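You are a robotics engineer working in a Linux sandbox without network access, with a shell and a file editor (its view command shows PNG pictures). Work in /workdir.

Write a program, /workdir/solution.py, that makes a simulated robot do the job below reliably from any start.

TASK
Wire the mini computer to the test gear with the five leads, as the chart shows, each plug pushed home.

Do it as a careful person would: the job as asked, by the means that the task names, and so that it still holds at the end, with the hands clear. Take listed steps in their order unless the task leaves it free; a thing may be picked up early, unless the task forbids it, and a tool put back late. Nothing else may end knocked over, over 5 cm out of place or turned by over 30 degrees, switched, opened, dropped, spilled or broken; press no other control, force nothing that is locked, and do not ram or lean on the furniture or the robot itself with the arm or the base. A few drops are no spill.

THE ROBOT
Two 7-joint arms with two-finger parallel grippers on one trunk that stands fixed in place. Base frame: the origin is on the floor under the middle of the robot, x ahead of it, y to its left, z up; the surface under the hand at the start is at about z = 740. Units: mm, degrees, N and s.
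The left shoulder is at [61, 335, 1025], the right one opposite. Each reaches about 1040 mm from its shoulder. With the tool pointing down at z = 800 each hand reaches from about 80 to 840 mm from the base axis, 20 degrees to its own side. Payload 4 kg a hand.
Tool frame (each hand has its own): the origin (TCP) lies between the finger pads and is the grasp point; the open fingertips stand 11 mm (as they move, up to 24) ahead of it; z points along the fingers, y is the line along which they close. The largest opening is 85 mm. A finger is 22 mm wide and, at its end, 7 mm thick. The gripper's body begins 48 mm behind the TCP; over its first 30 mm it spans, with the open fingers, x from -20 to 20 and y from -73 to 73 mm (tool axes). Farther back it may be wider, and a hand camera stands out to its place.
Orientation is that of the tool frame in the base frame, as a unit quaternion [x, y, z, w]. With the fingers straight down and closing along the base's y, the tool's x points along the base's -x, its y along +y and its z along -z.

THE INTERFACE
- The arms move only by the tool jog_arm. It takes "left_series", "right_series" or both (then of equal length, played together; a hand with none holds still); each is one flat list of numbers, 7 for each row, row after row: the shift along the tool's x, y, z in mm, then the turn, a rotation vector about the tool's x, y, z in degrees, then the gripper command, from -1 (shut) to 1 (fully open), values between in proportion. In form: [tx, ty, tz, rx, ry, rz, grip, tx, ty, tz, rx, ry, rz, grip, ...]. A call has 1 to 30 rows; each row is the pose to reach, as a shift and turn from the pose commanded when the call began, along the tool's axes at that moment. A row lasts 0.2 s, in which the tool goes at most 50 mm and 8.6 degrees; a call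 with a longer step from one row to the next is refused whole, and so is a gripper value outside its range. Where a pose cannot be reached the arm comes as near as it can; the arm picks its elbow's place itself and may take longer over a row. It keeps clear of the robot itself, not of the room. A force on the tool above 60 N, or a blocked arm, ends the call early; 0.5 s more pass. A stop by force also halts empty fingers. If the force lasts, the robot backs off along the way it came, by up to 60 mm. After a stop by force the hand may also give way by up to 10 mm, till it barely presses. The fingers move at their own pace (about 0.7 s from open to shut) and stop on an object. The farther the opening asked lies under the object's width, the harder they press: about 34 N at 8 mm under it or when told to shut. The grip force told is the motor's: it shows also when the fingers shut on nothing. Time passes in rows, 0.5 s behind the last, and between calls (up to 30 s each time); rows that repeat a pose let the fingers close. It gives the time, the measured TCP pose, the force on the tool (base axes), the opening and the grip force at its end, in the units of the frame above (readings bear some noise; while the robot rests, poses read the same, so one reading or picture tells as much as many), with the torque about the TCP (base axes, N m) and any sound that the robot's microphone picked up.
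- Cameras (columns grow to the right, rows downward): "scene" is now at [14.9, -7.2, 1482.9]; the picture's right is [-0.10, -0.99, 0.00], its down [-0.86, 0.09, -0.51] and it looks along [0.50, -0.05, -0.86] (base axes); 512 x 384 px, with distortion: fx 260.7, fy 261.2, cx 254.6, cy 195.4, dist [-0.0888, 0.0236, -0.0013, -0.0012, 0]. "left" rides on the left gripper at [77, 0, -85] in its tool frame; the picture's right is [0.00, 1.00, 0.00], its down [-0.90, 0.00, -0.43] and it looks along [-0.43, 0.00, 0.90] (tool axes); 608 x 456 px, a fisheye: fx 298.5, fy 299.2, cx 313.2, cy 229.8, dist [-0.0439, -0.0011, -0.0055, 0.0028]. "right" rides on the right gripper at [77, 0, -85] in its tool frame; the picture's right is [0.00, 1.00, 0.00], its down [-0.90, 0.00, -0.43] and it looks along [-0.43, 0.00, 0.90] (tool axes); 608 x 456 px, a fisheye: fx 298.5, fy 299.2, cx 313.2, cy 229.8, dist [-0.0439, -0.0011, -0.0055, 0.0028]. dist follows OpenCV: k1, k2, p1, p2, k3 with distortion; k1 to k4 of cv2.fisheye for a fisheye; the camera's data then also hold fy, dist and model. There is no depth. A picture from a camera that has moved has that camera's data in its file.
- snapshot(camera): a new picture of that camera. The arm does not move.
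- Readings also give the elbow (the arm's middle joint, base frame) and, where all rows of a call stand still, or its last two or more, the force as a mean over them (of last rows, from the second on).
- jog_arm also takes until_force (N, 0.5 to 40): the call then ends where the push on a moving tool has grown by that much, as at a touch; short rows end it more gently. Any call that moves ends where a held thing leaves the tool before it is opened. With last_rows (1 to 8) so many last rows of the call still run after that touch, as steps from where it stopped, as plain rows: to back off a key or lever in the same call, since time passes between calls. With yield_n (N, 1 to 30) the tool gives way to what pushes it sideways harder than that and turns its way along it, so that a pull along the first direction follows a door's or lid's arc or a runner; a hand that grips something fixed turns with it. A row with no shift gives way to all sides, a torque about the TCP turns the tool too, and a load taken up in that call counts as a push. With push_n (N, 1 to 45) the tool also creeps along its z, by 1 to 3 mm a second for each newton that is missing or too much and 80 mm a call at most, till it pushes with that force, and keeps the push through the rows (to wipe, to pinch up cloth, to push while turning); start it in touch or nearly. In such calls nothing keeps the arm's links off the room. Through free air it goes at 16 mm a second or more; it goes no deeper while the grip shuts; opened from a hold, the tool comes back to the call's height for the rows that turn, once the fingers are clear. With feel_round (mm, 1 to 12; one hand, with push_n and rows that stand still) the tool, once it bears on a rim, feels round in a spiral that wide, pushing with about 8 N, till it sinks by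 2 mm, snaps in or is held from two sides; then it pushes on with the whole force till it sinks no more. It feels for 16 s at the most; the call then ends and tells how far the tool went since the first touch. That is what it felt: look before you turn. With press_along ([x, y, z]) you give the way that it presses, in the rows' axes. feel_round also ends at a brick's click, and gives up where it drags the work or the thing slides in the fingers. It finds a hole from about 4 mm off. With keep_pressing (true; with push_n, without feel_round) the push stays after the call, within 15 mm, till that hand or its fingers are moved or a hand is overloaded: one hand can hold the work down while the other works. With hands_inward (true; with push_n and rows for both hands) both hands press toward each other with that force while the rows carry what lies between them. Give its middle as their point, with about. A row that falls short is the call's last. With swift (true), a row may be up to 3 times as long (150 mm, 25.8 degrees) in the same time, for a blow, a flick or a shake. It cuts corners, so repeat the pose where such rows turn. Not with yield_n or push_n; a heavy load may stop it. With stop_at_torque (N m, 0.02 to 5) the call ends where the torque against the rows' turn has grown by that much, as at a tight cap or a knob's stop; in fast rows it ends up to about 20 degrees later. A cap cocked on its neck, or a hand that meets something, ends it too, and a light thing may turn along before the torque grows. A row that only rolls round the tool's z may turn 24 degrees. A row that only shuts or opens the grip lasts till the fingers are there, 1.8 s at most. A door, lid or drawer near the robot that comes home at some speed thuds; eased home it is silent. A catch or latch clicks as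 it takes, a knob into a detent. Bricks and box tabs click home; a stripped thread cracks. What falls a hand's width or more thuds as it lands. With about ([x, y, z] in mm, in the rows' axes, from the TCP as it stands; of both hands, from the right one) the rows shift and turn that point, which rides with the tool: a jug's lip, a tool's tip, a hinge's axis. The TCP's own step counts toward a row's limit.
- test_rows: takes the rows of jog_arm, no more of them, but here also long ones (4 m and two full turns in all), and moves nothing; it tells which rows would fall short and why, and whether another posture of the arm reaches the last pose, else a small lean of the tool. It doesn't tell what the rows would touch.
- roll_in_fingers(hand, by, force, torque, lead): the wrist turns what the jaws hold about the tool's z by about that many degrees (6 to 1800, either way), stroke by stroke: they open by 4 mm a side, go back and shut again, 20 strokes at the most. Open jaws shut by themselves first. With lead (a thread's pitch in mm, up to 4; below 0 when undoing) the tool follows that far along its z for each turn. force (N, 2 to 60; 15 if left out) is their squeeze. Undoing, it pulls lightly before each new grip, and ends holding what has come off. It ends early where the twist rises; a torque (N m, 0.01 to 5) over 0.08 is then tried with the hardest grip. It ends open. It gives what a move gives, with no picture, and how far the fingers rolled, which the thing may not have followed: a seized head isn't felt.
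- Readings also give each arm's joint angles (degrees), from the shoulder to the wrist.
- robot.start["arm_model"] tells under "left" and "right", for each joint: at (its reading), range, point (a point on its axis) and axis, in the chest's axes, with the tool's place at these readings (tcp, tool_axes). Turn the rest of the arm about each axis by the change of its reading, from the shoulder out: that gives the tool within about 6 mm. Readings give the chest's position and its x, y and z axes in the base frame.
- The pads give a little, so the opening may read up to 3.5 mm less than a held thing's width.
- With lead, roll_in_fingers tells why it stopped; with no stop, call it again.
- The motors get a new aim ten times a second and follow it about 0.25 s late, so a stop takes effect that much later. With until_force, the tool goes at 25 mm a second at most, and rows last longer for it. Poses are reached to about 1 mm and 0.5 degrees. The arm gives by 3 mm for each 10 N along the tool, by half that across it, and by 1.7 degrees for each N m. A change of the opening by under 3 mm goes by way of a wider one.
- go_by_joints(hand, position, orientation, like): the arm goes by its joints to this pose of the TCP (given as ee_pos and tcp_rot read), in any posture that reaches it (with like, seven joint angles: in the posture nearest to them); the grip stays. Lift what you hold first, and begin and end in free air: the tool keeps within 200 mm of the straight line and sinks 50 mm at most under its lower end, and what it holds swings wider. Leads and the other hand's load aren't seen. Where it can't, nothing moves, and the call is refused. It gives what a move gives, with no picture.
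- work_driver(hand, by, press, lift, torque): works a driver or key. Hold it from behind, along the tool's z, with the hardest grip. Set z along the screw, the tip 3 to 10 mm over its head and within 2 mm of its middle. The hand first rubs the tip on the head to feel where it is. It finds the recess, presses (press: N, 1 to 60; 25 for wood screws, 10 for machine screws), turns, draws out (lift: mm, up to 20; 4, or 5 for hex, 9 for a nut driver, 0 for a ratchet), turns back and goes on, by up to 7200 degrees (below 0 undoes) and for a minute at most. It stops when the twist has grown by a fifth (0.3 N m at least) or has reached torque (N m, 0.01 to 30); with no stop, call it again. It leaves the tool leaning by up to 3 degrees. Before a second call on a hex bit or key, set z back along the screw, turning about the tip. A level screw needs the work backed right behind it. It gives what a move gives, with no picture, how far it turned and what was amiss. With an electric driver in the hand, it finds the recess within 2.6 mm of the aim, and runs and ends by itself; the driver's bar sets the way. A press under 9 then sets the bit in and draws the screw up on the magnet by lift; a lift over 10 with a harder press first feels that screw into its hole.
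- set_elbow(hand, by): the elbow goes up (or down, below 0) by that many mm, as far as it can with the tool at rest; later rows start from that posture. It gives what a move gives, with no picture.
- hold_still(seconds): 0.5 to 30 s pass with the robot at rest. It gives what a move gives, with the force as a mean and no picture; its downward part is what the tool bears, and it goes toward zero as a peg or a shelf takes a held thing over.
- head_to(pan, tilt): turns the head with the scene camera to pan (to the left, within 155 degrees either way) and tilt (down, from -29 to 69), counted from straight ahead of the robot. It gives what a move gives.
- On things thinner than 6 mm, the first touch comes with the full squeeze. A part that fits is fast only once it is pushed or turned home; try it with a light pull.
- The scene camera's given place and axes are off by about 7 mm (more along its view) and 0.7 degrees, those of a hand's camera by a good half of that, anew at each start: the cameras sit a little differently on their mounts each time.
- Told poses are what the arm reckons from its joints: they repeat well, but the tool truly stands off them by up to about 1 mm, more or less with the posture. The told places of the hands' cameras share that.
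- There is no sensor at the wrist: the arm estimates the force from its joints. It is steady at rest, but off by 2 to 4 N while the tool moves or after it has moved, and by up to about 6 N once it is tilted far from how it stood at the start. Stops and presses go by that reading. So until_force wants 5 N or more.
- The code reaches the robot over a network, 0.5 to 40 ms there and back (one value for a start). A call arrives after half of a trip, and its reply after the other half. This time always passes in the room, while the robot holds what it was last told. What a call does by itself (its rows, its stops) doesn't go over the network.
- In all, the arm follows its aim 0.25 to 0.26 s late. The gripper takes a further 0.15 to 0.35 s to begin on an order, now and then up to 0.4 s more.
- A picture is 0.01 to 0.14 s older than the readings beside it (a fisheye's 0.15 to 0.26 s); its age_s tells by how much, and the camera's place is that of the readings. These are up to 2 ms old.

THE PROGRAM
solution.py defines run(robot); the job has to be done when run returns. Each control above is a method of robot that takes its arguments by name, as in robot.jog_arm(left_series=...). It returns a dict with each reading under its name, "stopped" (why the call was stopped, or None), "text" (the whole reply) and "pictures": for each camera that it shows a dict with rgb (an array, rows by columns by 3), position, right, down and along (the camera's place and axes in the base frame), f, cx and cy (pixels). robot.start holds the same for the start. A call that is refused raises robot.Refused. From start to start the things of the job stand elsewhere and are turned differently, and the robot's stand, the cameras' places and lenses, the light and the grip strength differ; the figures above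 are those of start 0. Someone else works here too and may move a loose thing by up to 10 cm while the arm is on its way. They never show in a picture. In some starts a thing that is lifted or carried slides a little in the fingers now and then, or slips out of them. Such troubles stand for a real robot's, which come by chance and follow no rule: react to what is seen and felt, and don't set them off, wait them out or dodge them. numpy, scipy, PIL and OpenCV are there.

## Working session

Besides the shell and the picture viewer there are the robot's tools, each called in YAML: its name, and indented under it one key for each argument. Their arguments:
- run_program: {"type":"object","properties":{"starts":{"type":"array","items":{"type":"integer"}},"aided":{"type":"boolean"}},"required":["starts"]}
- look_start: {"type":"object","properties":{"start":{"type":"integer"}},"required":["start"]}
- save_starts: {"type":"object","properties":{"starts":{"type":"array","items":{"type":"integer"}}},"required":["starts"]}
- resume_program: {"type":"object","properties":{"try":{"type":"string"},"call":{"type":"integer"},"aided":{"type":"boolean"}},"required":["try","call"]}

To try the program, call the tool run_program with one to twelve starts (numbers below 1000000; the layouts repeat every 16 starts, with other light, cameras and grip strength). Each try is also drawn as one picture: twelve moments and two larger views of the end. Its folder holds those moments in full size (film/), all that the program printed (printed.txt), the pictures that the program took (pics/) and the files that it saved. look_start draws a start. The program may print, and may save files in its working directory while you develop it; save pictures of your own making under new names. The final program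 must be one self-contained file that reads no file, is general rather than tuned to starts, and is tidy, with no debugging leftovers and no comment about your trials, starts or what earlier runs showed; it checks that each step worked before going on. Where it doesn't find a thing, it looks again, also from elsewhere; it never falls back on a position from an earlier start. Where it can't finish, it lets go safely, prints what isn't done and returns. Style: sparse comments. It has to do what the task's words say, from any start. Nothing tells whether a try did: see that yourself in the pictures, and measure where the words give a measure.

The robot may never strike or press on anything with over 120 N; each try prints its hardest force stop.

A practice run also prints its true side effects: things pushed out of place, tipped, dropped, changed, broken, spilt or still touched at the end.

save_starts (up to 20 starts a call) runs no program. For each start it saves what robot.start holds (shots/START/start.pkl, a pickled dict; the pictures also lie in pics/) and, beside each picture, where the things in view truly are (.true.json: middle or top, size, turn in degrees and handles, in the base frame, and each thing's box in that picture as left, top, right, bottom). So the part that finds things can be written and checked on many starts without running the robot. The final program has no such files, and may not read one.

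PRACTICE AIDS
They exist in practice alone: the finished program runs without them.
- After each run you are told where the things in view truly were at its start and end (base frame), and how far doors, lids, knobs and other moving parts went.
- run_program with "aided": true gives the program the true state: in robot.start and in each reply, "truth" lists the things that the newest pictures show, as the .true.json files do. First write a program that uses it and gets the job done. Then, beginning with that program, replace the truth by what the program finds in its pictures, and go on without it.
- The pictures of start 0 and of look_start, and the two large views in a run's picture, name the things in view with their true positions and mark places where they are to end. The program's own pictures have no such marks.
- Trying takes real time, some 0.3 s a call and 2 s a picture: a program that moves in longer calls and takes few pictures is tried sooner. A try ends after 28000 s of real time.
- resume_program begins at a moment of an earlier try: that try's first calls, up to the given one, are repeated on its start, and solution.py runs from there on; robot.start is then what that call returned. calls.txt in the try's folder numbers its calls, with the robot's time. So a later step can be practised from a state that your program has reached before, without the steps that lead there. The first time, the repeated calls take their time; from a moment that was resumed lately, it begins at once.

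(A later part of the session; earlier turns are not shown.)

```bash
cd /workdir && cat dev/p7_job.py
```

```text
class Job:
    """Each round surveys the table, then puts in one plug or moves a lead to free one."""

    ROUNDS = 90

    def __init__(self, robot):
        self.robot = robot
        self.arms = self.left, self.right = Arm(robot, 'left'), Arm(robot, 'right')
        self.row, self.mishaps, self.missed_pinches, self.stuck = None, [], [], 0
        self.pulls, self.swings = dict.fromkeys(KINDS, 0), dict.fromkeys(KINDS, 0)
        self.random = np.random.default_rng(0)

    def look(self, arm):
        camera = arm.look()
        camera.table = self.row.table
        points = self.row.top_grid(7.0)
        camera.maps = colour_maps(camera, points[8:-4, 4:-4])
        return camera

    def go(self, arm, pose, opening=None, settle=0):
        """Take an empty hand to a pose, over the top of the gear if need be."""
        self.make_room(arm, arm.p, pose[0])
        here, wide = (arm.p, arm.R), max(arm.opening, opening or 0)
        if clearance(self.row, between([here, pose], arm.turning, 20, 10), wide) > 15 and min(arm.p[2], pose[0][2]) > 815:
            return arm.move(pose, opening=opening, settle=settle)
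        top = max(940, arm.p[2])
        return arm.move(raised(here, top)) and arm.move(raised(pose, max(940, pose[0][2])), pose, opening=opening, settle=settle)

    def make_room(self, arm, *points):
        """Send the other arm aside from where this one will work."""
        other = self.left if arm is self.right else self.right
        need = max(other.sign * p[1] for p in points) + 310
        if other.sign * other.p[1] < need - 10:
            top = max(other.p[2], 960)
            other.move(raised((other.p, other.R), top), (np.array([390, other.sign * need, top]), tool(0)))

    def set_posture(self, arm, turning):
        if arm.in_posture(turning):
            return True
        arm.move(raised((arm.p, arm.R), max(arm.p[2], 960)), (np.r_[380, arm.p[1], 1060], tool(0)))
        return arm.take_posture(turning)

    def start(self):
        """Bring the arms aside, find the row of gear, and calibrate the hand cameras."""
        for arm in self.arms:
            arm.turning = arm.sign if arm.q[5] > 0 else -arm.sign
            arm.move((np.r_[400, arm.p[1], 1110], arm.R), (np.r_[400, 430 * arm.sign, 1100], tool(0)), opening=85)
        for arm in self.arms:
            arm.take_posture(1)
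            log('posture', arm.side, arm.q, arm.turning)
        for head in (None, (0, 55), (10, 48), (-15, 60)):
            if head:
                self.robot.head_to(pan=head[0], tilt=head[1])
            self.row = guess_row(Camera(self.robot.snapshot(camera='scene')['pictures']['scene']))
            if self.row and self.calibrate() and self.find_row():
                return True
        return False

    def calibrate(self):
        for arm in self.arms:
            cameras = []
            for x, y, z, yaw in ((-150, 170, 880, 70), (-160, 270, 860, 100), (-170, 220, 840, 60), (-140, 120, 900, 90)):
                if arm.mount is MOUNT and self.go(arm, (self.row.at([x, y * arm.sign, z - TABLE]), tool(yaw * arm.turning)), 85, settle=1):
                    cameras.append(arm.look())
                    arm.mount = (len(cameras) > 1 and fit_mount(cameras)) or MOUNT
            log('mount', arm.side, arm.mount[0], len(cameras))
        return all(arm.mount is not MOUNT for arm in self.arms)

    def view_face(self, y, attempt=0):
        """A picture of the faces of the gear, at a place along the row."""
        x, side, z, tilt = ((-72, 0, 120, 22), (-80, 25, 100, 25), (-60, -25, 125, 14), (-95, 0, 95, 30))[attempt % 4]
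        pose = self.row.at([x, y + side, z]), tool(self.row.yaw, tilt)
        arms = [arm for arm in self.arms if arm.reaches([pose])] or self.arms
        arm = min(arms, key=lambda arm: np.linalg.norm(arm.shoulder - pose[0]))
        self.go(arm, pose, 85, settle=1)
        return self.look(arm)

    def find_row(self):
        return any(self.row.find_computer(self.view_face(0, attempt)) for attempt in range(4))

    def find_sockets(self):
        """Find the sockets that aren't known yet, and look again at one that was missed twice."""
        for socket in sorted(self.row.sockets, key=lambda s: (s.places[0] < 0, abs(s.places[0]))):
            for attempt, least in enumerate((0.5, 0.45, 0.38, 0.33)):
                if socket.p is None or socket.misses > 1:
                    self.row.find_socket(socket, self.view_face(np.mean(socket.places), attempt + socket.misses), least)
                    socket.misses = 0

    def survey(self):
        """Look over the table, from other places each time that nothing could be done."""
        x, aside, z = ((-105, 0, 220), (-160, 45, 195), (-65, -45, 235))[self.stuck % 3]
        cameras = []
        for arm in sorted(self.arms, key=lambda arm: arm.sign * self.row.local(arm.p)[1]):
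            for y in (110, 330):
                self.go(arm, (self.row.at([x, y * arm.sign + aside, z]), tool(self.row.yaw)), 85, settle=1)
                cameras.append(self.look(arm))
        view = Survey(self.row, cameras)
        log('sockets', [None if s.p is None else s.p[:2].round(1).tolist() for s in self.row.sockets])
        log('survey t', self.left.reply['time_s'], ' '.join('%s(%.0f %.0f %.0f %.2f %s)' % (p.kind.name, *p.p[:2], p.yaw, p.score, p.room.entries[:1]) for p in view.plugs()))
        log(' seated', ' '.join('%s(%.1f %.1f %.2f)' % (s.kind.name, *(p.p - seated_plug(self.row, s).p)[:2], p.score) for s, p in view.seated.items()))
        return view

    def open_sockets(self, kind):
        return [s for s in self.row.sockets if s.kind is kind and not s.plugged and s.p is not None]

    def arms_near(self, point):
        return sorted(self.arms, key=lambda arm: np.linalg.norm(arm.shoulder - point))

    def way_for(self, plug, socket, entries, arms=None):
        entries = entries or [(3.0, 0)] * (self.stuck > 1)
        ways = (Way(self.row, arm, plug, socket, lean, gap, entry) for arm in arms or self.arms_near((plug.p + socket.p) / 2)
                for lean in Way.LEANS for gap, entry in entries)
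        return next((way for way in ways if way.possible()), None)

    def troubles(self, plug):
        return sum(kind is plug.kind and np.linalg.norm(p - plug.p) < 12 for kind, p in self.mishaps)

    def takeable(self, plug):
        return any(self.way_for(plug, socket, [(4.5, 0)]) for socket in self.open_sockets(plug.kind))

    def safe_first(self, plug, twin):
        """Whether the twin can still be taken once this plug is in; it about keeps its distance from the gear."""
        x, twin_x = self.row.local(plug.p)[0], self.row.local(twin.p)[0]
        return twin_x < -100 or (twin_x < min(-58, x + 10) and self.takeable(twin))

    def ready_way(self, view, kind, choosy):
        """The best way to put in one of a lead's plugs as they lie; None if none is free enough."""
        options, sockets, plugs = [], self.open_sockets(kind), view.loose[kind]
        if choosy and len(plugs) != sum(s.kind is kind and not s.plugged for s in self.row.sockets):
            return None
        straight = paired(self.row, plugs, sockets)
        for plug, socket in product(plugs, sockets):
            crossed = view.crossings(plug, socket)
            cost = 30 * self.troubles(plug) - 20 * plug.score + 45 * len(crossed)
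            if len(plugs) == len(sockets) == 2:
                twin = plugs[plugs[0] is plug]
                crossed_next = view.crossings(twin, sockets[sockets[0] is socket])
                # Carrying both ends over the same loop winds the lead round it, and the network lead is too stiff to twist.
                twisted = (plug, socket) not in straight
                if choosy and (crossed & crossed_next or (twisted and kind is NET) or not self.safe_first(plug, twin)):
                    continue
                cost += 20 * len(crossed_next) + 35 * twisted + 25 * (self.row.local(twin.p)[0] > self.row.local(plug.p)[0])
            way = self.way_for(plug, socket, plug.room.entries) if self.troubles(plug) < 2 else None
            if way:
                options.append((cost + 0.5 * abs(way.entry), way))
        log(' ways', [(round(c), w.socket.name, w.plug.p[:2].round().tolist()) for c, w in options])
        return min(options, key=lambda o: o[0])[1] if options else None

    def lead_order(self, view):
        """A half-done lead first, then the order in which finished leads lie least in the way of the others."""
        kinds = [kind for kind in KINDS if self.open_sockets(kind)]
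        harm = {}
        for first, later in permutations(kinds, 2):
            pairs = paired(self.row, view.loose[later], self.open_sockets(later))
            harm[first, later] = sum(hindrance(self.row, first, *pair) for pair in pairs)
            harm[first, later] += 2.5 * np.clip(sum(on_top(view, a, b) for a, b in product(view.loose[later], view.loose[first])), 0, 1)
        order = min(permutations(kinds), key=lambda order: sum(harm[pair] for pair in combinations(order, 2)))
        log(' order', [k.name for k in order], sum(harm[pair] for pair in combinations(order, 2)))

        def rank(kind):
            begun = any(s.plugged for s in self.row.sockets if s.kind is kind)
            return (sum(k is kind for k, _ in self.mishaps) + self.pulls[kind]) // 8, not begun
        return sorted(order, key=rank)

    def look_closely(self, way, view):
        """The plug as pictures from over it and from beside it show it; None if it is no longer there."""
        arm, plug, cameras = way.arm, way.plug, []
        p, R = raised(way.grasp, TABLE + 80)
        sides = sorted(((p + side * R[:, 1] * [1, 1, 0], R) for side in (-75, 75)), key=lambda pose: self.row.local(pose[0])[0])
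        sides = [pose for pose in sides if arm.reaches([pose]) and clearance(self.row, [pose], way.opening) > 10]
        for pose in sides[:1] + [(p, R)]:
            if not self.go(arm, pose, way.opening, settle=2):
                return None
            cameras.insert(0, self.look(arm))
        near = self.row.at(grid(self.row.local(plug.p) * [1, 1, 0] + [45, 45, 0], [-1, 0, 0], [0, -1, 0], 90, 90, Survey.STEP))
        found = [p for camera in cameras for p in find_plugs(plug.kind, [camera], near) if np.linalg.norm(p.p - plug.p) < 22]
        if not found:
            log(' gone', truth(arm, plug.kind))
            return None
        plug = with_slope(found[0], cameras) if sides else found[0]
        plug.room = Room(self.row, (cameras + view.nearest(plug))[:2], plug)
        log(' close', plug.p, plug.yaw, plug.pitch, plug.score, plug.room.entries[:2], len(plug.room.crossed), truth(arm, plug.kind, plug.p))
        return plug

    def pick(self, way, view):
        """Take the plug from the table. Gives the way as it turned out, or None."""
        arm, kind = way.arm, way.plug.kind
        if not self.set_posture(arm, way.turning):
            return None
        self.make_room(arm, way.grasp[0], way.socket.p)
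        for _ in range(2):
            before, plug = way.plug, self.look_closely(way, view)
            way = plug and self.way_for(plug, way.socket, plug.room.entries, [arm])
            if way is None or abs(wrap(plug.yaw - before.yaw)) > 60:
                return None
            if distance(plug.p, before.p) < 8 and abs(wrap(plug.yaw - before.yaw)) < 15:
                break
        if not self.lower(arm, way.landing, way.opening):
            return None
        if way.entry or kind.round:
            arm.move(way.grasp, step=5, settle=1)
        way.hold(plug, arm.p, arm.R)
        for _ in range(2):
            arm.set_opening(0)
            arm.stay()
            log(' shut', way.lean, way.entry, arm.width - kind.width, way.held_p)
            if not kind.round and abs(arm.width - 0.08 * abs(way.lean[1]) - kind.height) < 0.9:
                self.tip_over(way)
                break
            if abs(arm.width - kind.width) > 1.2:
                break
            slid, burdened = self.in_hand(way)
            if burdened:
                break
            if -4 < slid < 7:
                return way
            way.grasp = way.along(slid)
            if clearance(self.row, [way.grasp], way.opening) < 2:
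                break
            arm.set_opening(way.opening)
            arm.move(way.grasp, step=4, settle=1)
        self.let_go(arm, way.opening)
        return None

    def tip_over(self, way):
        """Roll a plug that lay on its narrow side so far that it settles flat, and let it go."""
        arm, start = way.arm, raised(way.grasp, way.grasp[0][2] + 45)
        for roll in self.random.permutation([-62, 62]):
            R = tool(way.plug.yaw, way.lean[0], roll)
            p = way.plug.p - R @ way.held_p
            end = raised((p, R), TABLE + 4 - (hand_shape(way.opening) @ R[2]).min())
            steps = between([start, raised(end, end[0][2] + 15), end], arm.turning, 20, 7)
            log(' tip?', roll, arm.reaches(steps), clearance(self.row, steps, way.opening), self.row.local(p - 320 * R[:, 2])[0], end[0][2] + (R @ way.held_p)[2] - TABLE)
            if arm.reaches(steps) and clearance(self.row, steps, way.opening) > 8 and self.row.local(p - 320 * R[:, 2])[0] < -50:
                ok = arm.move(start, *steps, settle=1)
                log(' tipped', ok, arm.q, arm.width, notes(arm))
                arm.set_opening(way.opening)
                arm.stay()
                arm.move(raised((arm.p, arm.R), arm.p[2] + 40), raised(start, start[0][2] + 30))
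                return

    def lower(self, arm, pose, opening):
        """Bring open fingers down to the table. False if they land on something."""
        above = pose[0] - 16 * pose[1][:, 2], pose[1]
        arm.move(raised(above, max(arm.p[2], above[0][2])), opening=opening)
        guard = {'until_force': 15} if clearance(self.row, [pose, above], opening) < 14 else {}
        clear = arm.move(above, settle=1, **guard)
        rest = arm.force
        if clear:
            arm.move(pose, step=6, settle=2)
            if np.abs(arm.p - pose[0]).max() > 0.8 and arm.force[2] - rest[2] < 3:
                arm.move(pose, settle=2)
        if arm.p[2] - pose[0][2] > 2.0:
            log(' landed on something', clear, arm.p - pose[0], arm.force - rest)
            arm.shift(50 * UP)
            return False
        return True

    def let_go(self, arm, opening):
        arm.set_opening(opening)
        arm.stay()
        arm.shift(50 * UP)

    def in_hand(self, way):
        """How far the held plug sits ahead of its place in the fingers, and whether another cable lies on it."""
        camera = self.look(way.arm)
        expected = way.held(*camera.hand)
        fits = [expected.moved([x, 0, 0, 0, 0, 0]).fit([camera], (3, 0.5, 0.3, 1, 1, 1), (3.0, 1.5)) for x in (0, -6, 6, -12, 12)]
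        seen = max(fits, key=lambda plug: plug.score + 0.08 * (plug is fits[0]))
        log(' held', (seen.p - expected.p) @ expected.R, seen.score, burden(camera, seen, KINDS[1:]), 'w', way.arm.width, truth(way.arm, way.plug.kind, expected.p, expected))
        return (seen.p - expected.p) @ expected.R[:, 0] * (seen.score > 0.35), burden(camera, seen, KINDS[1:]) > 0.3

    def push(self, way, force, pitch=0, **options):
        """Push the held plug toward its socket, turning its nose up by pitch. True if it is heard to snap in."""
        arm = way.arm
        pivot = arm.R.T @ (way.socket.p - arm.p) if pitch else way.held_p + way.held_R @ way.plug.kind.tip
        steps = [(np.zeros(3), -pitch * min(k / 2, 1) * arm.R.T @ self.row.R[:, 1]) for k in range(1, 5 if pitch else 4)]
        arm.jog(steps, push_n=force, press_along=(arm.R.T @ self.row.R[:, 0]).tolist(), about=pivot.tolist(), **options)
        log(' push', force, pitch, arm.p - way.facing(0)[0], arm.force, notes(arm))
        return arm.heard('snap', 'click')

    def ease_in(self, way):
        """Rock a plug that sticks askew in its socket till it slides home."""
        arm = way.arm
        for pitch in (0, 6, 6, -9, -9, -5):
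            swing = turn(-pitch * self.row.R[:, 1])
            after = way.socket.p + swing @ (arm.p - way.socket.p) + 4 * self.row.R[:, 0], swing @ arm.R
            if not arm.holds(way.plug.kind) or (pitch and clearance(self.row, [after], arm.width) < 1.5):
                return False
            if self.push(way, 16 if pitch else 22, pitch):
                return True
        return False

    def wedged(self, way):
        """Let go of a plug that has snapped in. If it stands out askew, as on a caught cable, draw it out again."""
        arm, socket, kind = way.arm, way.socket, way.plug.kind
        self.push(way, 18)
        arm.set_opening(kind.width + 8)
        arm.stay()
        home = seated_plug(self.row, socket)
        seen = home.fit([self.look(arm)], (4, 3, 0.3, 0.5, 0.5, 6))
        gap, skew = (home.p - seen.p) @ self.row.R[:, 0], abs(wrap(seen.yaw - home.yaw))
        log(' gap', socket.name, gap, wrap(seen.yaw - home.yaw), seen.score, truth(arm, kind, home.p))
        if gap + 0.4 * skew < 99 or seen.score < 0.45 or socket.doubts > 1:
            return False
        socket.doubts, pops = socket.doubts + 1, arm.pops
        arm.set_opening(0)
        arm.stay()
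        arm.shift(-(kind.nose + 16) * self.row.R[:, 0], step=5)
        log(' WEDGED', arm.width, notes(arm))
        arm.pops = pops
        return True

    def press_in(self, way):
        """Feel for the socket and push the plug till it snaps in."""
        arm, kind = way.arm, way.plug.kind
        for rise in (0, 3.5, -3.5):
            pose = way.facing(4, rise)
            arm.move(pose, step=10, settle=2)
            if np.abs(arm.p - pose[0]).max() > 0.7:
                arm.move(pose, settle=2)
            if self.push(way, 14, feel_round=4):
                return True
            if (arm.p - way.facing(0)[0]) @ self.row.R[:, 0] > 0.45 * kind.nose and self.ease_in(way):
                return True
            arm.move(way.facing(10), step=5)
            if not arm.holds(kind):
                break
        return False

    def plug_in(self, way, view):
        """Take a plug to its socket and push it home, or else lay it down again."""
        kind, lay = way.plug.kind, way.plug.p
        log('PLUG', way.socket.name, way.arm.side, way.plug.p.round(), round(way.plug.yaw))
        guard = self.guard(view, way.plug.strand, 8 + 4 * self.troubles(way.plug))
        way = self.pick(way, view)
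        if way is None:
            self.mishaps.append((kind, lay))
            return
        arm, start = way.arm, way.grasp
        back = way.plug.room.way_out(way.entry)
        for pose in (way.along(-back), way.along(-0.7 * back)):
            if back and clearance(self.row, [pose], kind.width) > 3 and way.carry(pose):
                log(' back', back, np.linalg.norm(pose[0] - start[0]))
                start = pose
                arm.move(start, step=10)
                break
        path = way.carry(start) or way.carry(way.grasp) or []
        carried = path and arm.move(*path, way.facing(18), step=24, angle=6, settle=1, **guard)
        log(' carried', carried, guard, arm.force, notes(arm))
        if carried and arm.holds(kind):
            slid, _ = self.in_hand(way)
            if abs(slid) > 4:
                way.held_p = way.held_p + slid * way.held_R[:, 0]
            if way.fits_socket(0.8) and self.press_in(way) and not self.wedged(way):
                way.socket.plugged = True
                arm.shift(50 * UP)
                return
            way.socket.misses += 1
        log(' FAILED')
        self.mishaps.append((kind, lay))
        if path and arm.holds(kind):
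            steps = between([start, *path], arm.turning, 24, 6)
            reached = np.argmin([np.linalg.norm(p - arm.p) + np.linalg.norm(turn_between(R, arm.R)) for p, R in steps])
            arm.move(*steps[:reached][::-1], raised(start, start[0][2] + 20))
            arm.move(raised(start, start[0][2] + 2), step=5, until_force=8)
        self.let_go(arm, way.opening)

    def guard(self, view, points, force):
        """Options that end a move at a slight tug, where these points are close to a finished lead."""
        close = any(view.done(kind) and view.touches(kind, points, 15) for kind in KINDS)
        return {'until_force': min(force, 20)} if close else {}

    def check_by_touch(self, socket):
        """Grip the plug that should be in a socket and push it home again. True if it had come loose."""
        kind = socket.kind
        plug = lying(kind, socket.p, self.row.yaw)
        ways = (Way(self.row, arm, plug, socket, lean, 4.5) for arm in self.arms_near(socket.p) for lean in Way.LEANS)
        way = next((way for way in ways if way.fits_socket()), None)
        if way is None:
            return False
        arm, pose = way.arm, way.facing(3 - kind.nose)
        if not (self.go(arm, raised(pose, pose[0][2] + 50), way.opening) and self.lower(arm, pose, way.opening)):
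            return False
        arm.set_opening(0)
        arm.stay()
        socket.plugged = arm.holds(kind)
        log('TOUCH', socket.name, arm.width, socket.plugged)
        loose = not socket.plugged or self.push(way, 18)
        self.let_go(arm, way.opening)
        return loose

    def recheck(self, view):
        """Feel for plugs that don't show in their sockets, and for any that was heard to pop out. True if any was felt for."""
        pops, felt = self.left.pops + self.right.pops, False
        self.left.pops = self.right.pops = 0
        for socket, plug in sorted(view.seated.items(), key=lambda item: item[1].score):
            doubtful = plug.score < 0.35 or (plug.p - seated_plug(self.row, socket).p) @ self.row.R[:, 0] < -5
            if pops > 0 or (doubtful and socket.checks < 2 and self.stuck % 3 == 0):
                pops -= self.check_by_touch(socket)
                socket.checks += 1
                felt = True
        return felt

    def press_all_home(self):
        """A tug on its cable can draw a plug partly out without a sound, so each one gets a last push."""
        for socket in sorted((s for s in self.row.sockets if s.plugged), key=lambda s: s.p[1]):
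            self.check_by_touch(socket)

    def first_workable(self, view, kind, options):
        """The best of these pulls that an arm can do, as the arguments of pull; None if there is none."""
        plugs = view.loose[kind]
        noise = self.random.normal(0, 0.5 + 2 * self.pulls[kind], len(options))
        for k in np.argsort([-pull.worth for pull in options] - noise):
            pull = options[k]
            spot, after = pull.places[0][0], sorted(pull.plugs, key=lambda plug: -self.row.local(plug.p)[0])
            twin = max(plugs, key=lambda plug: distance(plug.strand, spot), default=None)
            if len(after) == 1 and len(plugs) == 2 and not self.safe_first(after[0], twin):
                continue
            if pull.worth < -60 or (after and (self.row.local(after[0].p)[0] > -48 or not self.takeable(after[0]))):
                continue
            if any(missed is kind and distance(p, spot) < 15 for missed, p in self.missed_pinches):
                continue
            for arm in self.arms_near(spot):
                plan = pull.poses(self.row, arm)
                if plan:
                    log('PULL', kind.name, arm.side, 'SWING' * view.done(kind), pull.worth, pull.lift, spot[:2].round(), pull.places[-1][0][:2].round(), [(p.p[:2].round(), round(p.yaw)) for p in after])
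                    anchored = any(s.plugged for s in self.row.sockets if s.kind is kind)
                    guard = {'until_force': 8} if anchored else self.guard(view, np.array([p for p, _ in pull.places]), 8)
                    return (arm, kind, spot, *plan, guard)
        return None

    def freeing_pull(self, view, kind):
        """A pull that brings a plug of this lead into the open."""
        plugs, options = view.loose[kind], drags(view, kind)
        for plug in plugs:
            options += pulls(view, plug, next((twin for twin in plugs if twin is not plug), None))
        return self.first_workable(view, kind, options)

    def uncovering_pull(self, view, kind):
        """A pull that takes a finished lead off a plug of this one."""
        for cover in KINDS:
            if view.done(cover) and self.swings[cover] < 2 and any(
                    view.encloses(cover, plug.p) or view.touches(cover, course(plug)[:12], 8) for plug in view.loose[kind]):
                plan = self.first_workable(view, cover, swings(view, cover, kind))
                if plan:
                    self.swings[cover] += 1
                    return plan
        return None

    def over_cable(self, arm, kind, spot, grasp):
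        """The pinch, moved sideways onto the cable; one that rides on another lies elsewhere than it seemed. None if it isn't there."""
        axes = frame(angles(grasp[1])[0])
        for _ in range(3):
            if not self.go(arm, raised(grasp, grasp[0][2] + 58), 14, settle=2):
                break
            aside = cable_offset(self.look(arm), kind, spot, axes)
            log(' cable', aside)
            if aside is None:
                break
            spot, grasp = spot + aside * axes[:, 1], (grasp[0] + aside * axes[:, 1], grasp[1])
            if clearance(self.row, [grasp], 14) < 1.5:
                break
            if abs(aside) < 5:
                return grasp
        return None

    def pull(self, arm, kind, spot, turning, poses, guard):
        self.pulls[kind] += 1
        self.missed_pinches.append((kind, spot))
        self.make_room(arm, spot, poses[-1][0])
        grasp = self.set_posture(arm, turning) and self.over_cable(arm, kind, spot, poses[0])
        if grasp and self.lower(arm, grasp, 14):
            arm.shift(-full_depth(arm.R) * UP, opening=0, settle=1)
            arm.stay()
            log(' pinched', arm.width, arm.force)
            if 0.8 < arm.width < 7.5:
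                self.missed_pinches.pop()
                ok = arm.move(*poses[1:], step=14, angle=5, **guard)
                log(' drawn', ok, guard, arm.width, arm.force, notes(arm))
            self.let_go(arm, 18)

    def next_step(self, view):
        """Put in one plug, or move a lead so that one can be taken. False if neither can be done."""
        for kind in self.lead_order(view):
            way = self.ready_way(view, kind, choosy=self.pulls[kind] < 5)
            plain = way and len(view.loose[kind]) == 1 and not view.crossings(way.plug, way.socket)
            plan = (None if plain else self.uncovering_pull(view, kind)) or (None if way else self.freeing_pull(view, kind))
            if plan:
                self.pull(*plan)
                return True
            way = way or self.ready_way(view, kind, choosy=False)
            if way:
                self.plug_in(way, view)
                return True
        return False

    def work(self):
        pressed = False
        for _ in range(self.ROUNDS):
            self.find_sockets()
            view = self.survey()
            if self.recheck(view):
                continue
            done = sum(s.plugged for s in self.row.sockets)
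            finished = done == len(self.row.sockets) or self.stuck > 5
            if finished and pressed:
                return
            pressed = finished
            if finished:
                self.press_all_home()
            elif not self.next_step(view):
                log('STUCK')
                self.stuck += 1
                self.mishaps, self.missed_pinches, self.swings = [], [], dict.fromkeys(KINDS, 0)
            elif sum(s.plugged for s in self.row.sockets) > done:
                self.stuck = 0

    def leave(self):
        """Let go of anything that is held, close over the table, and raise both hands."""
        for arm in self.arms:
            if arm.opening == 0 and arm.width > 0.8:
                arm.shift((TABLE + 28 - arm.p[2]) * UP, until_force=8)
                arm.set_opening(arm.width + 10)
            if arm.p[2] < 940:
                arm.move(raised((arm.p, arm.R), 960))


def main(robot):
    job = Job(robot)
    try:
        if job.start():
            job.work()
    except robot.Refused as refusal:
        print('Stopped, as a move was refused:', refusal)
    job.leave()
    missing = [s.name for s in (job.row.sockets if job.row else chart()) if not s.plugged]
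    print('Not done, no plug in: ' + ', '.join(missing) if missing else 'All ten plugs are home.')
```

resume_program:
  try: "021_start304"
  call: 343
  aided: true

```text
start 304: the program ran to its end; ended at 634 s after 91 calls; force stops 0; side effects: none; picture: runs/029_start304/film.png
truly, at the start (base frame, mm): black power lead middle [391.0, 178.0, 742.0]; black power plug middle [381.0, 303.0, 745.0], turned 1.0 degrees; black power plug middle [425.0, 304.0, 745.0], turned 1.0 degrees; purple video lead middle [223.0, 74.0, 742.0]; purple video plug middle [261.0, 197.0, 745.0], turned -27.0 degrees; purple video plug middle [300.0, 177.0, 745.0], turned -27.0 degrees; yellow network lead middle [376.0, -27.0, 742.0]; yellow network plug middle [425.0, 96.0, 746.0], turned -38.0 degrees; yellow network plug middle [459.0, 69.0, 746.0], turned -38.0 degrees; blue data lead middle [265.0, -195.0, 742.0]; blue data plug middle [251.0, -68.0, 744.0], turned -4.0 degrees; blue data plug middle [295.0, -70.0, 744.0], turned -4.0 degrees; green sound lead middle [394.0, -329.0, 742.0]; green sound plug middle [425.0, -202.0, 745.0], turned -23.0 degrees; green sound plug middle [466.0, -220.0, 745.0], turned -23.0 degrees; wiring chart middle [690.0, -105.0, 873.0], turned -90.0 degrees
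truly, at the end (base frame, mm): black power lead middle [359.0, 186.0, 760.0]; black power plug middle [469.0, 293.0, 778.0], turned -89.0 degrees; black power plug middle [469.0, 57.0, 778.0], turned -92.0 degrees; purple video lead middle [348.0, 96.0, 760.0]; purple video plug middle [468.0, 175.0, 778.0], turned -90.0 degrees; purple video plug middle [468.0, 18.0, 778.0], turned -90.0 degrees; yellow network lead middle [351.0, -105.0, 759.0]; yellow network plug middle [473.0, -20.0, 778.0], turned -90.0 degrees; yellow network plug middle [473.0, -169.0, 778.0], turned -90.0 degrees; blue data lead middle [359.0, -177.0, 759.0]; blue data plug middle [469.0, -58.0, 778.0], turned -90.0 degrees; blue data plug middle [469.0, -295.0, 778.0], turned -91.0 degrees; green sound lead middle [372.0, -245.0, 759.0]; green sound plug middle [472.0, -96.0, 778.0], turned -89.0 degrees; green sound plug middle [473.0, -392.0, 778.0], turned -90.0 degrees; brown mailer left inner wall middle [445.0, -638.0, 741.0], turned to 0.0 degrees (shut 90.0, open 0.0)
truly, parts that move: brown mailer left inner wall turns from 90 (shut) to 0 (open) degrees: 0 at the start, 0 to 0 on the way, 0 at the end
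All ten plugs are home.
```

```bash
cd /workdir && cat dev/p6_plan.py
```

```text
def hand_shape(opening):
    """Points on the outside of fingers, wrist and camera (tool frame)."""
    w, tip = opening / 2, finger_reach(opening)
    knuckle = 64 + 0.21 * w
    zs, ys = np.array([(-78, 45), (-66, knuckle), (-46, knuckle), (tip - 50, min(w + 36, knuckle)), (tip - 37, min(w + 31, knuckle)),
                       (tip - 33, w + 14), (tip - 15, w + 13.5), (tip, w + 8)]).T
    z = np.unique(np.r_[zs, np.arange(-78, tip, 6.0)])
    points = [np.c_[x * np.where(z < -40, 20, 11), y * np.interp(z, zs, ys), z] for x in (-1, 1) for y in (-1, 0, 1)]
    a = np.radians(np.arange(0, 360, 20))
    rings = (-78, 39), (-87, 48), (-87, 56), (-97, 56), (-106, 56), (-122, 42), (-140, 48), (-180, 50)
    points += [np.c_[r * np.cos(a), r * np.sin(a), np.full(len(a), z)] for z, r in rings]
    points.append([(x, y, z) for x in (60, 80, 100) for y in (-24, 0, 24) for z in (-70, -90, -112)])
    return np.concatenate(points)


def clearance(row, poses, opening, spare=None):
    """Least distance of a hand at these poses from the gear, the chart and the plugs that are in."""
    solids = [(0, lo - 4, 0, 200, hi + 4, top + 1) for lo, hi, top in BOXES] + [(100, -460, 0, 400, 440, 268)]
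    for socket in row.sockets:
        if socket.plugged and socket is not spare:
            y, half = row.local(socket.p)[1], socket.kind.width / 2
            solids += [(-socket.kind.length - 2, y - half, 0, 0, y + half, SOCKET_HEIGHT + 7), (-46, y - 3, 0, 0, y + 3, SOCKET_HEIGHT + 2)]
    solids, shape = np.array(solids, float), hand_shape(opening)
    points = row.local(np.concatenate([p + shape @ R.T for p, R in poses]))
    points = points[points[:, 0] > -100, None]
    gaps = np.maximum(np.maximum(solids[:, :3] - points, points - solids[:, 3:]), 0)
    return np.linalg.norm(gaps, axis=-1).min(initial=35.0)


def pinch_pose(point, yaw, lean, width, opening):
    """Hand pose that pinches a thing at a point, with the fingertips just off the table."""
    R = tool(yaw, *lean)
    past = (point[2] - TABLE - 0.5 - 9.5 * abs(R[2, 0]) - (opening / 2 + 3) * abs(R[2, 1])) / -R[2, 2]
    return point + R[:, 2] * (min(past, 7) - finger_reach(width)), R


def full_depth(R):
    """How much lower than that the hand goes for a round thing, which slips from a shallow pinch."""
    return 0.8 + 4.5 * abs(R[2, 1])


def wrist_side(yaw):
    return 1 if -105 < wrap(yaw - 80) < 115 else -1


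def raised(pose, z):
    return np.r_[pose[0][:2], z], pose[1]


class Way:
    """How one arm takes a plug from the table to a socket."""

    LEANS = [(tilt, roll) for roll in (0, 7, -7, 13, -13) for tilt in (10, 15, 4, 19) if tilt + abs(roll) < 29]

    def __init__(self, row, arm, plug, socket, lean, gap, entry=0):
        self.row, self.arm, self.plug, self.socket, self.lean, self.entry = row, arm, plug, socket, lean, entry
        self.opening, self.turning = plug.kind.width + 2 * gap, wrist_side(plug.yaw)
        lean = lean[0] + max(plug.pitch, -18) * (0.6 if plug.pitch < 0 else 1), lean[1]
        self.grasp = p, R = pinch_pose(plug.at([plug.kind.grip, 0, 0]), plug.yaw, lean, plug.kind.width, self.opening)
        self.landing = self.along(entry)
        if plug.kind.round:
            self.grasp = p - full_depth(R) * UP, R
        self.hold(plug, *self.grasp)

    def along(self, distance):
        return self.grasp[0] + distance * frame(self.plug.yaw)[:, 0], self.grasp[1]

    def hold(self, plug, p, R):
        """Note how the plug sits in the hand; the jaws centre and square it."""
        axis = R.T @ plug.R[:, 0]
        self.held_p = (R.T @ (plug.p - p)) * [1, 0, 1]
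        self.held_R = tool(0, np.degrees(np.arctan2(axis[2], -axis[0]))).T

    def held(self, p, R):
        return Plug(self.plug.kind, p + R @ self.held_p, R @ self.held_R)

    def facing(self, gap, rise=0.0):
        """Hand pose with the plug's nose that far in front of the socket."""
        R = self.row.R @ self.held_R.T
        return self.socket.p - self.row.R @ (self.plug.kind.tip + [gap, 0, -rise]) - R @ self.held_p, R

    def carry(self, start):
        """Poses from the table to just above and before the socket, or None."""
        end = self.facing(18, rise=14)
        for z, back in ((820, 85), (830, 130), (870, 110), (940, 110)):
            def drawn_back(pose):
                return raised((pose[0] - self.row.R[:, 0] * max(0, self.row.local(pose[0])[0] + back), pose[1]), z)
            poses = [raised(start, z), drawn_back(start), drawn_back(end), raised(end, z), end]
            steps = between(poses, self.turning, 30, 15)
            if self.arm.reaches(steps) and clearance(self.row, steps, self.plug.kind.width) > 3:
                return poses
        return None

    def fits_socket(self, margin=2.0):
        home = self.facing(-self.plug.kind.nose)
        return self.arm.reaches([home, raised(home, 940)]) and clearance(self.row, [home], self.plug.kind.width, self.socket) > margin

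    def possible(self):
        shallow = self.plug.kind.round and self.lean[0] + abs(self.lean[1]) > 22
        return (not shallow and self.arm.reaches([self.grasp, self.landing, raised(self.landing, 940)])
                and clearance(self.row, [self.grasp, self.landing], self.opening) > 3
                and self.fits_socket() and self.carry(self.grasp) is not None)


def seated_plug(row, socket):
    return Plug(socket.kind, socket.p - row.R[:, 0] * (socket.kind.length / 2 + 0.5), row.R)


def blank(image, camera, plug, margin, strand=None):
    """Wipe a plug, and its cable if given, out of a camera's map."""
    scale = camera.f[0] / np.linalg.norm(plug.p - camera.pos)
    hull = cv2.convexHull(np.round(camera.project(plug.at(plug.kind.solid))).astype(np.int32))
    cv2.fillConvexPoly(image, hull, 0)
    cv2.polylines(image, [hull], True, 0, round(2 * margin * scale) + 2)
    if strand is not None:
        cv2.polylines(image, [np.round(camera.project(strand)).astype(np.int32)], False, 0, round((4 + 2 * margin) * scale) + 1)
    return image


def two_views(cameras, images, points):
    """Image values at a grid of points from the nearest camera that shows them, and from the next; NaN if there is none."""
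    far = np.array([np.linalg.norm(points - c.pos, axis=-1) + 1000 * ~c.shows(points) for c in cameras])
    order = np.argsort(far, 0)
    values = [np.where(far < 1000, [c.sample(points, image) for c, image in zip(cameras, group)], np.nan) for group in images]
    return [np.take_along_axis(v, order, 0)[k] for k, v in enumerate(values)]


def crowding(row, cameras, points, plug, strand):
    """Which points of the table have something over them, other than this plug and its cable."""
    crowded = np.zeros(points.shape[:2], bool)
    for kind in KINDS:
        sharp = [blank(c.maps[kind].copy(), c, plug, 2, strand if kind in (plug.kind, POWER) else None) for c in cameras]
        layers = [points + 3 * UP]
        sockets = [s.p for s in row.sockets if s.kind is kind and s.plugged]
        if sockets:
            # A cable sags from its socket to the table, so two views have to agree on where it is.
            near = np.min([np.linalg.norm((points - p)[..., :2], axis=-1) for p in sockets], 0)
            sag = np.interp(near, [55, 210], [SOCKET_HEIGHT - 3, 0])[..., None]
            layers += [layers[0] + share * sag * UP for share in (0.35, 0.6, 0.8, 1.0)]
        wide = [cv2.dilate(c.maps[kind], np.ones((9, 9))) for c in cameras] if sockets else [np.ones_like(sharp[0])] * len(cameras)
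        for layer in layers:
            first, second = two_views(cameras, (sharp, wide), layer)
            backed = kind is not POWER or min(cameras, key=lambda c: np.linalg.norm(c.pos - plug.p)).on_table(layer)
            crowded |= (first > 0.5) & ~(second < 0.4) & backed
    return crowded & row.table(points)


def burden(camera, plug, kinds):
    """The share of a plug's length on which a cable of one of these kinds lies."""
    kind, share = plug.kind, 0.0
    for other in kinds:
        side = kind.width / 2 + (-2 if other is POWER else 1)
        points = plug.at(grid([-kind.length / 2, side, kind.height / 2 + 1], [1, 0, 0], [0, -1, 0], kind.length, 2 * side, 1.0))
        if other is not kind:
            share = max(share, np.mean((camera.sample(points, camera.maps[other]) > 0.55).sum(1) > 1))
    return share


class Room:
    """What lies round a plug, and where the fingers can come down to slide onto it."""

    def __init__(self, row, cameras, plug):
        kind = plug.kind
        local = grid([kind.grip - 46, kind.width / 2 + 14, -kind.height / 2], [1, 0, 0], [0, -1, 0], 92, kind.width + 28, 1.0)
        crowded = crowding(row, cameras, lying(kind, plug.p, plug.yaw).at(local), plug, plug.at([kind.tail, kind.tail - [22, 0, 0]]))
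        thick = cv2.morphologyEx(crowded.astype(np.uint8), cv2.MORPH_OPEN, np.ones((8, 6))) > 0
        x, beside = local[..., 0] - kind.grip, np.abs(local[..., 1]) - kind.width / 2
        self.tip, self.entries = kind.tip[0] - kind.grip, []
        self.crossed = x[crowded & (beside < 9) & (x < self.tip)]
        for entry in (0, 8, -8, 16, -16, 24, -24, 32, -32):
            for gap in (4.5, 3.0):
                lanes = (beside < gap + 8) & (beside > -2)
                swept = lanes & (x > min(0, entry) - 12) & (x < max(0, entry) + 12)
                landing = lanes & (np.abs(x - entry) < 12.5)
                if (crowded & landing).sum() < 10 and (crowded & swept).sum() < 170 and (thick & swept).sum() < 10:
                    self.entries.append((gap, entry))
        # A stretch of its own lead that hangs along over the plug shows only ahead of the nose.
        ahead = plug.at(grid(kind.tip + [3, 7, 0], [1, 0, 0], [0, -1, 0], 12, 14, 1.0))
        own = (cameras[0].sample(ahead, cameras[0].maps[kind]) > 0.55) & cameras[0].shows(ahead) & cameras[0].on_table(ahead)
        hung_over = any(s.plugged for s in row.sockets if s.kind is kind) and np.mean(own.sum(1) > 1) > 0.7
        self.entries = [] if hung_over or burden(cameras[0], plug, KINDS) > 0.5 else self.entries[:5]

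    def way_out(self, entry):
        """How far to draw the plug back from under a cable that crosses it ahead of where the fingers land."""
        ahead = self.crossed[self.crossed > entry]
        return self.tip - np.percentile(ahead, 15) + 15 if len(ahead) > 10 else 0.0


class Survey:
    """The table as a set of pictures from above shows it."""

    STEP = 1.5

    def __init__(self, row, cameras):
        self.row, self.cameras, self.grid = row, cameras, row.top_grid(self.STEP)
        self.seated, self.loose, self.tops = {}, {}, {}
        for socket in row.sockets:
            if socket.plugged:
                plug = seated_plug(row, socket)
                self.seated[socket] = plug.fit(self.nearest(plug)[:1], (4, 3, 0.3, 0.3, 0.3, 1))
        for socket in self.seated:
            for camera in cameras:
                for kind in (socket.kind, POWER):
                    blank(camera.maps[kind], camera, seated_plug(row, socket), 3)
        for kind in KINDS:
            missing = sum(s.kind is kind and not s.plugged for s in row.sockets)
            self.loose[kind] = find_plugs(kind, cameras, self.grid)[:missing] if missing else []
        for plug in self.plugs():
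            plug.strand, plug.room = follow(plug, self.nearest(plug), 46)[0], Room(row, self.nearest(plug), plug)

    def plugs(self):
        return [plug for kind in KINDS for plug in self.loose[kind]]

    def done(self, kind):
        return all(s.plugged for s in self.row.sockets if s.kind is kind)

    def nearest(self, plug):
        return sorted(self.cameras, key=lambda c: np.linalg.norm(c.pos - plug.p) + 1000 * (not c.shows(plug.p[None])[0]))[:2]

    def top(self, kind):
        """A lead's map as seen from above."""
        if kind not in self.tops:
            points = self.grid + 2 * UP
            seen = np.nan_to_num(two_views(self.cameras, [[c.maps[kind] for c in self.cameras]], points)[0]) * self.row.table(points)
            if kind is POWER:
                # The shadows under other leads look black too.
                seen *= cv2.dilate(np.max([self.top(other) for other in KINDS[1:]], 0), np.ones((7, 7))) < 0.3
            if self.done(kind):
                seen *= sum(np.linalg.norm(points - s.p, axis=-1) for s in self.row.sockets if s.kind is kind) < LEAD_LENGTH + 70
            self.tops[kind] = seen
        return self.tops[kind]

    def encloses(self, kind, point):
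        """Whether a point lies inside the loop of a finished lead."""
        a = np.radians(np.arange(0, 360, 12))
        rays = point + np.arange(0, 400, 1.5)[:, None] * np.c_[np.cos(a), np.sin(a), 0 * a][:, None]
        x, y, _ = np.moveaxis(self.row.local(rays), -1, 0)
        ends = [self.row.local(s.p)[1] for s in self.row.sockets if s.kind is kind]
        walled = (self.read(self.top(kind), rays) > 0.4) | ((np.abs(x + 20) < 20) & (y > min(ends) - 15) & (y < max(ends) + 15))
        return walled.any(1).mean() > 0.82

    def touches(self, kind, points, reach):
        """Whether a lead shows within that many mm of these points."""
        return self.read(cv2.dilate(self.top(kind), np.ones((2 * round(reach / self.STEP) + 1,) * 2)), points).max() > 0.5

    def crossings(self, plug, socket):
        """The finished leads that a plug has to be carried over."""
        def spans(kind):
            return np.prod([self.row.local(s.p)[1] - self.row.local(socket.p)[1] for s in self.row.sockets if s.kind is kind]) < 0
        return {kind for kind in KINDS if self.done(kind) and self.encloses(kind, plug.p) != spans(kind)}

    def read(self, image, points):
        """Values of a map on the top grid at points."""
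        cells = (self.row.local(self.grid[0, 0]) - self.row.local(points))[..., :2] / self.STEP
        return ndimage.map_coordinates(image, np.moveaxis(cells, -1, 0), order=1, mode='nearest')


def hanging_strands(row, kind):
    """About where the two halves of a lead will hang once both its plugs are in."""
    ys = [np.mean(s.places) if s.p is None else row.local(s.p)[1] for s in row.sockets if s.kind is kind]
    depth, t = 40 + np.sqrt(200 ** 2 - np.ptp(ys) ** 2 / 4), np.linspace(0, 1, 45)
    return [row.at(np.c_[-depth * t, np.interp(t, [0.3, 0.6, 1], y + (np.mean(ys) - y) * np.array([0, 0.35, 1])), 0 * t]) for y in ys]


def distance(a, b):
    """Least distance, seen from above, between two sets of points."""
    return np.linalg.norm(np.atleast_2d(a)[:, None, :2] - np.atleast_2d(b)[None, :, :2], axis=-1).min()


def course(plug):
    """Points from a plug's nose along its cable."""
    return np.r_[plug.at([[x, 0, 0] for x in np.arange(plug.kind.tip[0], plug.kind.tail[0], -5)]), plug.strand]


def hindrance(row, first, plug, socket):
    """How much a finished lead of the kind first would be in the way of taking a plug to its socket."""
    cables, way = hanging_strands(row, first), np.linspace(plug.p, socket.p, 80)
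    close = np.interp(row.local(plug.p)[0], [-150, -90], [0, 1])
    crossing = [cable for cable in cables if distance(cable, course(plug)[:-8]) < 7]
    hooks = sum(distance(cable, way) < 7 for cable in crossing)
    covered = np.interp(min(distance(cable, plug.p) for cable in cables), [18, 45], [1.5, 0])
    hemmed = np.interp(min(distance(cable[:10], plug.p) for cable in cables), [45, 80], [2, 0])
    return covered + hemmed + hooks * (1 + 1.5 * close) + len(crossing) * close


def on_top(view, plug, other):
    """Above 0 where a plug and its cable lie over another's, below 0 where they lie under them."""
    points = np.array([p for p in course(plug) if distance(p, course(other)) < 4]).reshape(-1, 3)
    return float(np.sum(view.read(view.top(plug.kind) - view.top(other.kind), points))) if len(points) else 0.0


def paired(row, plugs, sockets):
    """Plugs with the sockets that they reach without a twist in the lead."""
    if len(plugs) == 2:
        left = np.cross(UP, sum(plug.strand[20] - plug.strand[34] for plug in plugs))
        plugs = sorted(plugs, key=lambda plug: plug.strand[28:35].mean(0) @ left)
    return list(zip(plugs, sorted(sockets, key=lambda s: row.local(s.p)[1])))


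class Pull:
    """Moving a lead by its cable: the places (point, heading) that the pinch goes through, and the plugs afterwards."""

    def __init__(self, worth, places, lift, plugs=()):
        self.worth, self.places, self.lift, self.plugs = worth, places, lift, plugs

    def poses(self, row, arm):
        """Side for the wrist and hand poses, or None if there is no room."""
        yaws = np.array([yaw for _, yaw in self.places])
        for turning in sorted((1, -1), key=lambda t: t != arm.turning):
            for lean in ((0, 0), (12, 0), (-12, 0), (0, 9), (0, -9), (24, 0), (-24, 0), (12, 9), (12, -9)):
                for start in sorted((wrap(yaws[0]), wrap(yaws[0] + 180)), key=lambda a: abs(wrap(a - 60 * turning))):
                    wanted = turning * (wrap(start - 90 * turning) + 90 * turning + yaws - yaws[0])
                    within = np.clip(wanted, -24, 194)
                    if within[0] != wanted[0] or np.abs(within - wanted).max() > 30:
                        continue
                    low = [pinch_pose(p, turning * yaw, lean, 4, 14) for (p, _), yaw in zip(self.places, within)]
                    z = low[0][0][2]
                    poses = [low[0], *(raised(pose, z + self.lift) for pose in low), raised(low[-1], z + 4)]
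                    if (clearance(row, low[:1], 14) > 3 and arm.reaches(poses + [raised(low[0], 940), raised(low[-1], 940)])
                            and clearance(row, between(poses, turning, 20, 10), 14) > 3):
                        return turning, poses
        return None


def pulls(view, plug, twin):
    """Ways to move a plug by its cable. The crease keeps its place on the cable, so one half of a lead
    swings about it; a lead with a loose twin can also be drawn by the crease, both plugs trailing."""
    row, kind, strand = view.row, plug.kind, plug.strand
    free = ndimage.distance_transform_edt(~crowding(row, view.cameras, view.grid, plug, strand)) * view.STEP
    margin = ndimage.distance_transform_edt(row.table(view.grid)) * view.STEP
    own, pivot = cv2.dilate(view.top(kind), np.ones((3, 3))), strand[38]
    others = [course(other)[:7] for other in view.plugs() if other is not plug]
    fixed = np.concatenate([np.full((1, 3), 1e4)] + [c for k in KINDS if view.done(k) for c in hanging_strands(row, k)])

    def openness(after):
        body = after.at([[x, 0, 0] for x in (kind.grip - 12, kind.grip, kind.grip + 12, kind.tip[0])])
        edge = view.read(margin, body).min()
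        return min(view.read(free, body).min() - kind.width / 2, 20) + 0.2 * min(edge, 60) - 100 * (edge < 14)

    options = []
    for k in range(2, 45, 2):
        p, yaw = strand[k], heading(strand[k - 2] - strand[k + 2])
        spare = min(view.read(free, p + grid([-12, 10, 0], [1, 0, 0], [0, -1, 0], 24, 20, 2.0) @ frame(yaw).T).min(), 6)
        if view.read(own, strand[k - 1:k + 2]).min() < 0.35 or spare < 1:
            continue
        for angle in (10, -10, 16, -16, 23, -23, 31, -31, 40, -40, 50, -50, 62, -62) if k < 28 else ():
            arc = np.array([pivot + (p - pivot) @ frame(angle * t).T for t in np.linspace(0, 1, 9)])
            ahead = heading(arc[-1] - pivot)
            after = lying(kind, arc[-1] + (5 * k - kind.tail[0]) * frame(ahead)[:, 0], ahead)
            swept = np.linspace(plug.p, after.p, 12)[3:]
            worth = (openness(after) + spare - 0.6 * k - 0.1 * abs(angle) - 6 * (view.read(free, arc[2:]).min() < 8)
                     - 15 * sum(distance(swept, other) < kind.width for other in others) - 20 * (distance(after.p, plug.p) < 28))
            turned = wrap(ahead - yaw)
            options.append(Pull(worth, [(p, yaw), (arc[4], yaw + turned / 2), (arc[-1], yaw + turned)], 16 + 1.5 * k, [after]))
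        if twin is None or k < 30:
            continue
        middle = (plug.at(kind.tail) + twin.at(kind.tail)) / 2 * [1, 1, 0] + p[2] * UP
        course_now = heading(middle - strand[42])
        for course_then in row.yaw + np.sign(wrap(course_now - row.yaw)) * np.array([20, 35, 50, 62, 75, 88]):
            for back in (30, 60, 90, 120, 160):
                angle, ahead = wrap(course_then - course_now), frame(course_then)[:, 0]
                places = [(middle + (p - middle) @ frame(angle * t).T - s * back * ahead, yaw + angle * t)
                          for t, s in ((0, 0), (0.5, 0.15), (0.9, 0.5), (1, 1))]
                after = [lying(kind, q.at(kind.tail) - (back + kind.tail[0]) * ahead, course_then) for q in (plug, twin)]
                track = np.concatenate([np.linspace(a[0], b[0], 12) for a, b in zip(places, places[1:])])
                worth = (min(map(openness, after)) + spare - 0.3 * abs(k - 42) - 0.03 * back - 0.05 * abs(angle)
                         - 25 * (distance(track, fixed) < 12)
                         - 100 * (view.read(margin, np.array([places[-1][0], middle - (back + 200) * ahead])).min() < 12))
                options.append(Pull(worth, places, 45, after))
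    return options


def cable_offset(camera, kind, spot, axes):
    """How far to the left of a spot a cable runs, about along the x of these axes; None if none does."""
    points = spot + grid([-7, -26, 0], [1, 0, 0], [0, 1, 0], 14, 52, 0.5) @ axes.T
    across, shown = np.linspace(-26, 26, points.shape[1]), camera.shows(points) & camera.table(points)
    strip = (camera.sample(points, camera.maps[kind]) * shown).sum(0) / np.maximum(shown.sum(0), 10)
    strip = ndimage.gaussian_filter1d(strip, 3) * (1 - np.abs(across) / 60)
    return across[np.argmax(strip)] if strip.max() > 0.27 else None


def stretches(view, kind):
    """Points on a lead, its heading there, and whether other leads leave room for the fingers."""
    others = cv2.dilate(np.max([view.top(k) for k in KINDS if k is not kind], 0), np.ones((19, 19))) > 0.5
    smooth = cv2.GaussianBlur(view.top(kind), (0, 0), 1.2)
    slope = cv2.Sobel(smooth, -1, 0, 1) + 1j * cv2.Sobel(smooth, -1, 1, 0)
    grain = ndimage.gaussian_filter(slope ** 2, 3)
    ridge = (smooth > 0.35) & (smooth > 0.9 * cv2.dilate(smooth, np.ones((3, 3))))
    ridge &= np.abs(grain) > 0.6 * ndimage.gaussian_filter(np.abs(slope) ** 2, 3)
    return [(view.grid[cell] + 2 * UP, view.row.yaw + np.degrees(np.angle(grain[cell])) / 2 + 90, not others[cell])
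            for cell in map(tuple, np.argwhere(ridge)[::5])]


def drags(view, kind):
    """Ways to draw any free stretch of a lead toward the middle of the table."""
    anchors = [s.p for s in view.row.sockets if s.kind is kind and s.plugged]
    options = []
    for (p, yaw, free), side in product(stretches(view, kind), (-60, 60)):
        near_plug = any(distance(p, plug.strand[:24]) < 8 for plug in view.loose[kind])
        x, y, _ = view.row.local(p)
        end = view.row.at([np.clip(-160, x - 80, x + 80), np.clip(y + side, -380, 360), 2])
        if free and all(170 * (not near_plug) < distance(p, a) < LEAD_LENGTH - 60 and distance(end, a) < max(200, distance(p, a))
                        for a in anchors):
            options.append(Pull(-20.0 if near_plug else -30.0, [(p, yaw), (end, yaw)], 40))
    return options


def swings(view, kind, covered):
    """Ways to lay a finished lead's loop aside, so that it is off the plugs of the covered lead."""
    row = view.row
    anchors = sorted((s.p - 40 * row.R[:, 0] for s in row.sockets if s.kind is kind), key=lambda p: row.local(p)[1])
    spots = [spot for spot in stretches(view, kind) if max(distance(spot[0], a) for a in anchors) < 240]
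    tip = min((p for p, _, _ in spots), key=lambda p: row.local(p)[0], default=None)
    options = []
    for (p, yaw, free), angle in product(spots, (-42, -34, -26, -18, 18, 26, 34, 42)):
        if free and distance(p, tip) < 70 and row.local(p)[0] < -125:
            pivot = anchors[angle > 0] * [1, 1, 0] + p[2] * UP
            places = [(pivot + (p - pivot) @ frame(angle * t).T, yaw + 0.6 * angle * t) for t in (0, 0.5, 1)]
            corners = [*anchors, places[-1][0], pivot + (tip - pivot) @ frame(0.7 * angle).T]
            loop = cv2.convexHull(np.array(corners, np.float32)[:, :2].copy())
            gaps = np.array([[-cv2.pointPolygonTest(loop, tuple(q[:2]), True) for q in course(plug)[:36:2]] for plug in view.plugs()])
            if gaps[[plug.kind is covered for plug in view.plugs()], :5].min() > 8:
                worth = min(gaps[:, :5].min(), 45) - (gaps < 0).sum() - 0.2 * distance(p, tip) - 0.1 * abs(angle)
                options.append(Pull(worth, places, 35))
    return options
```

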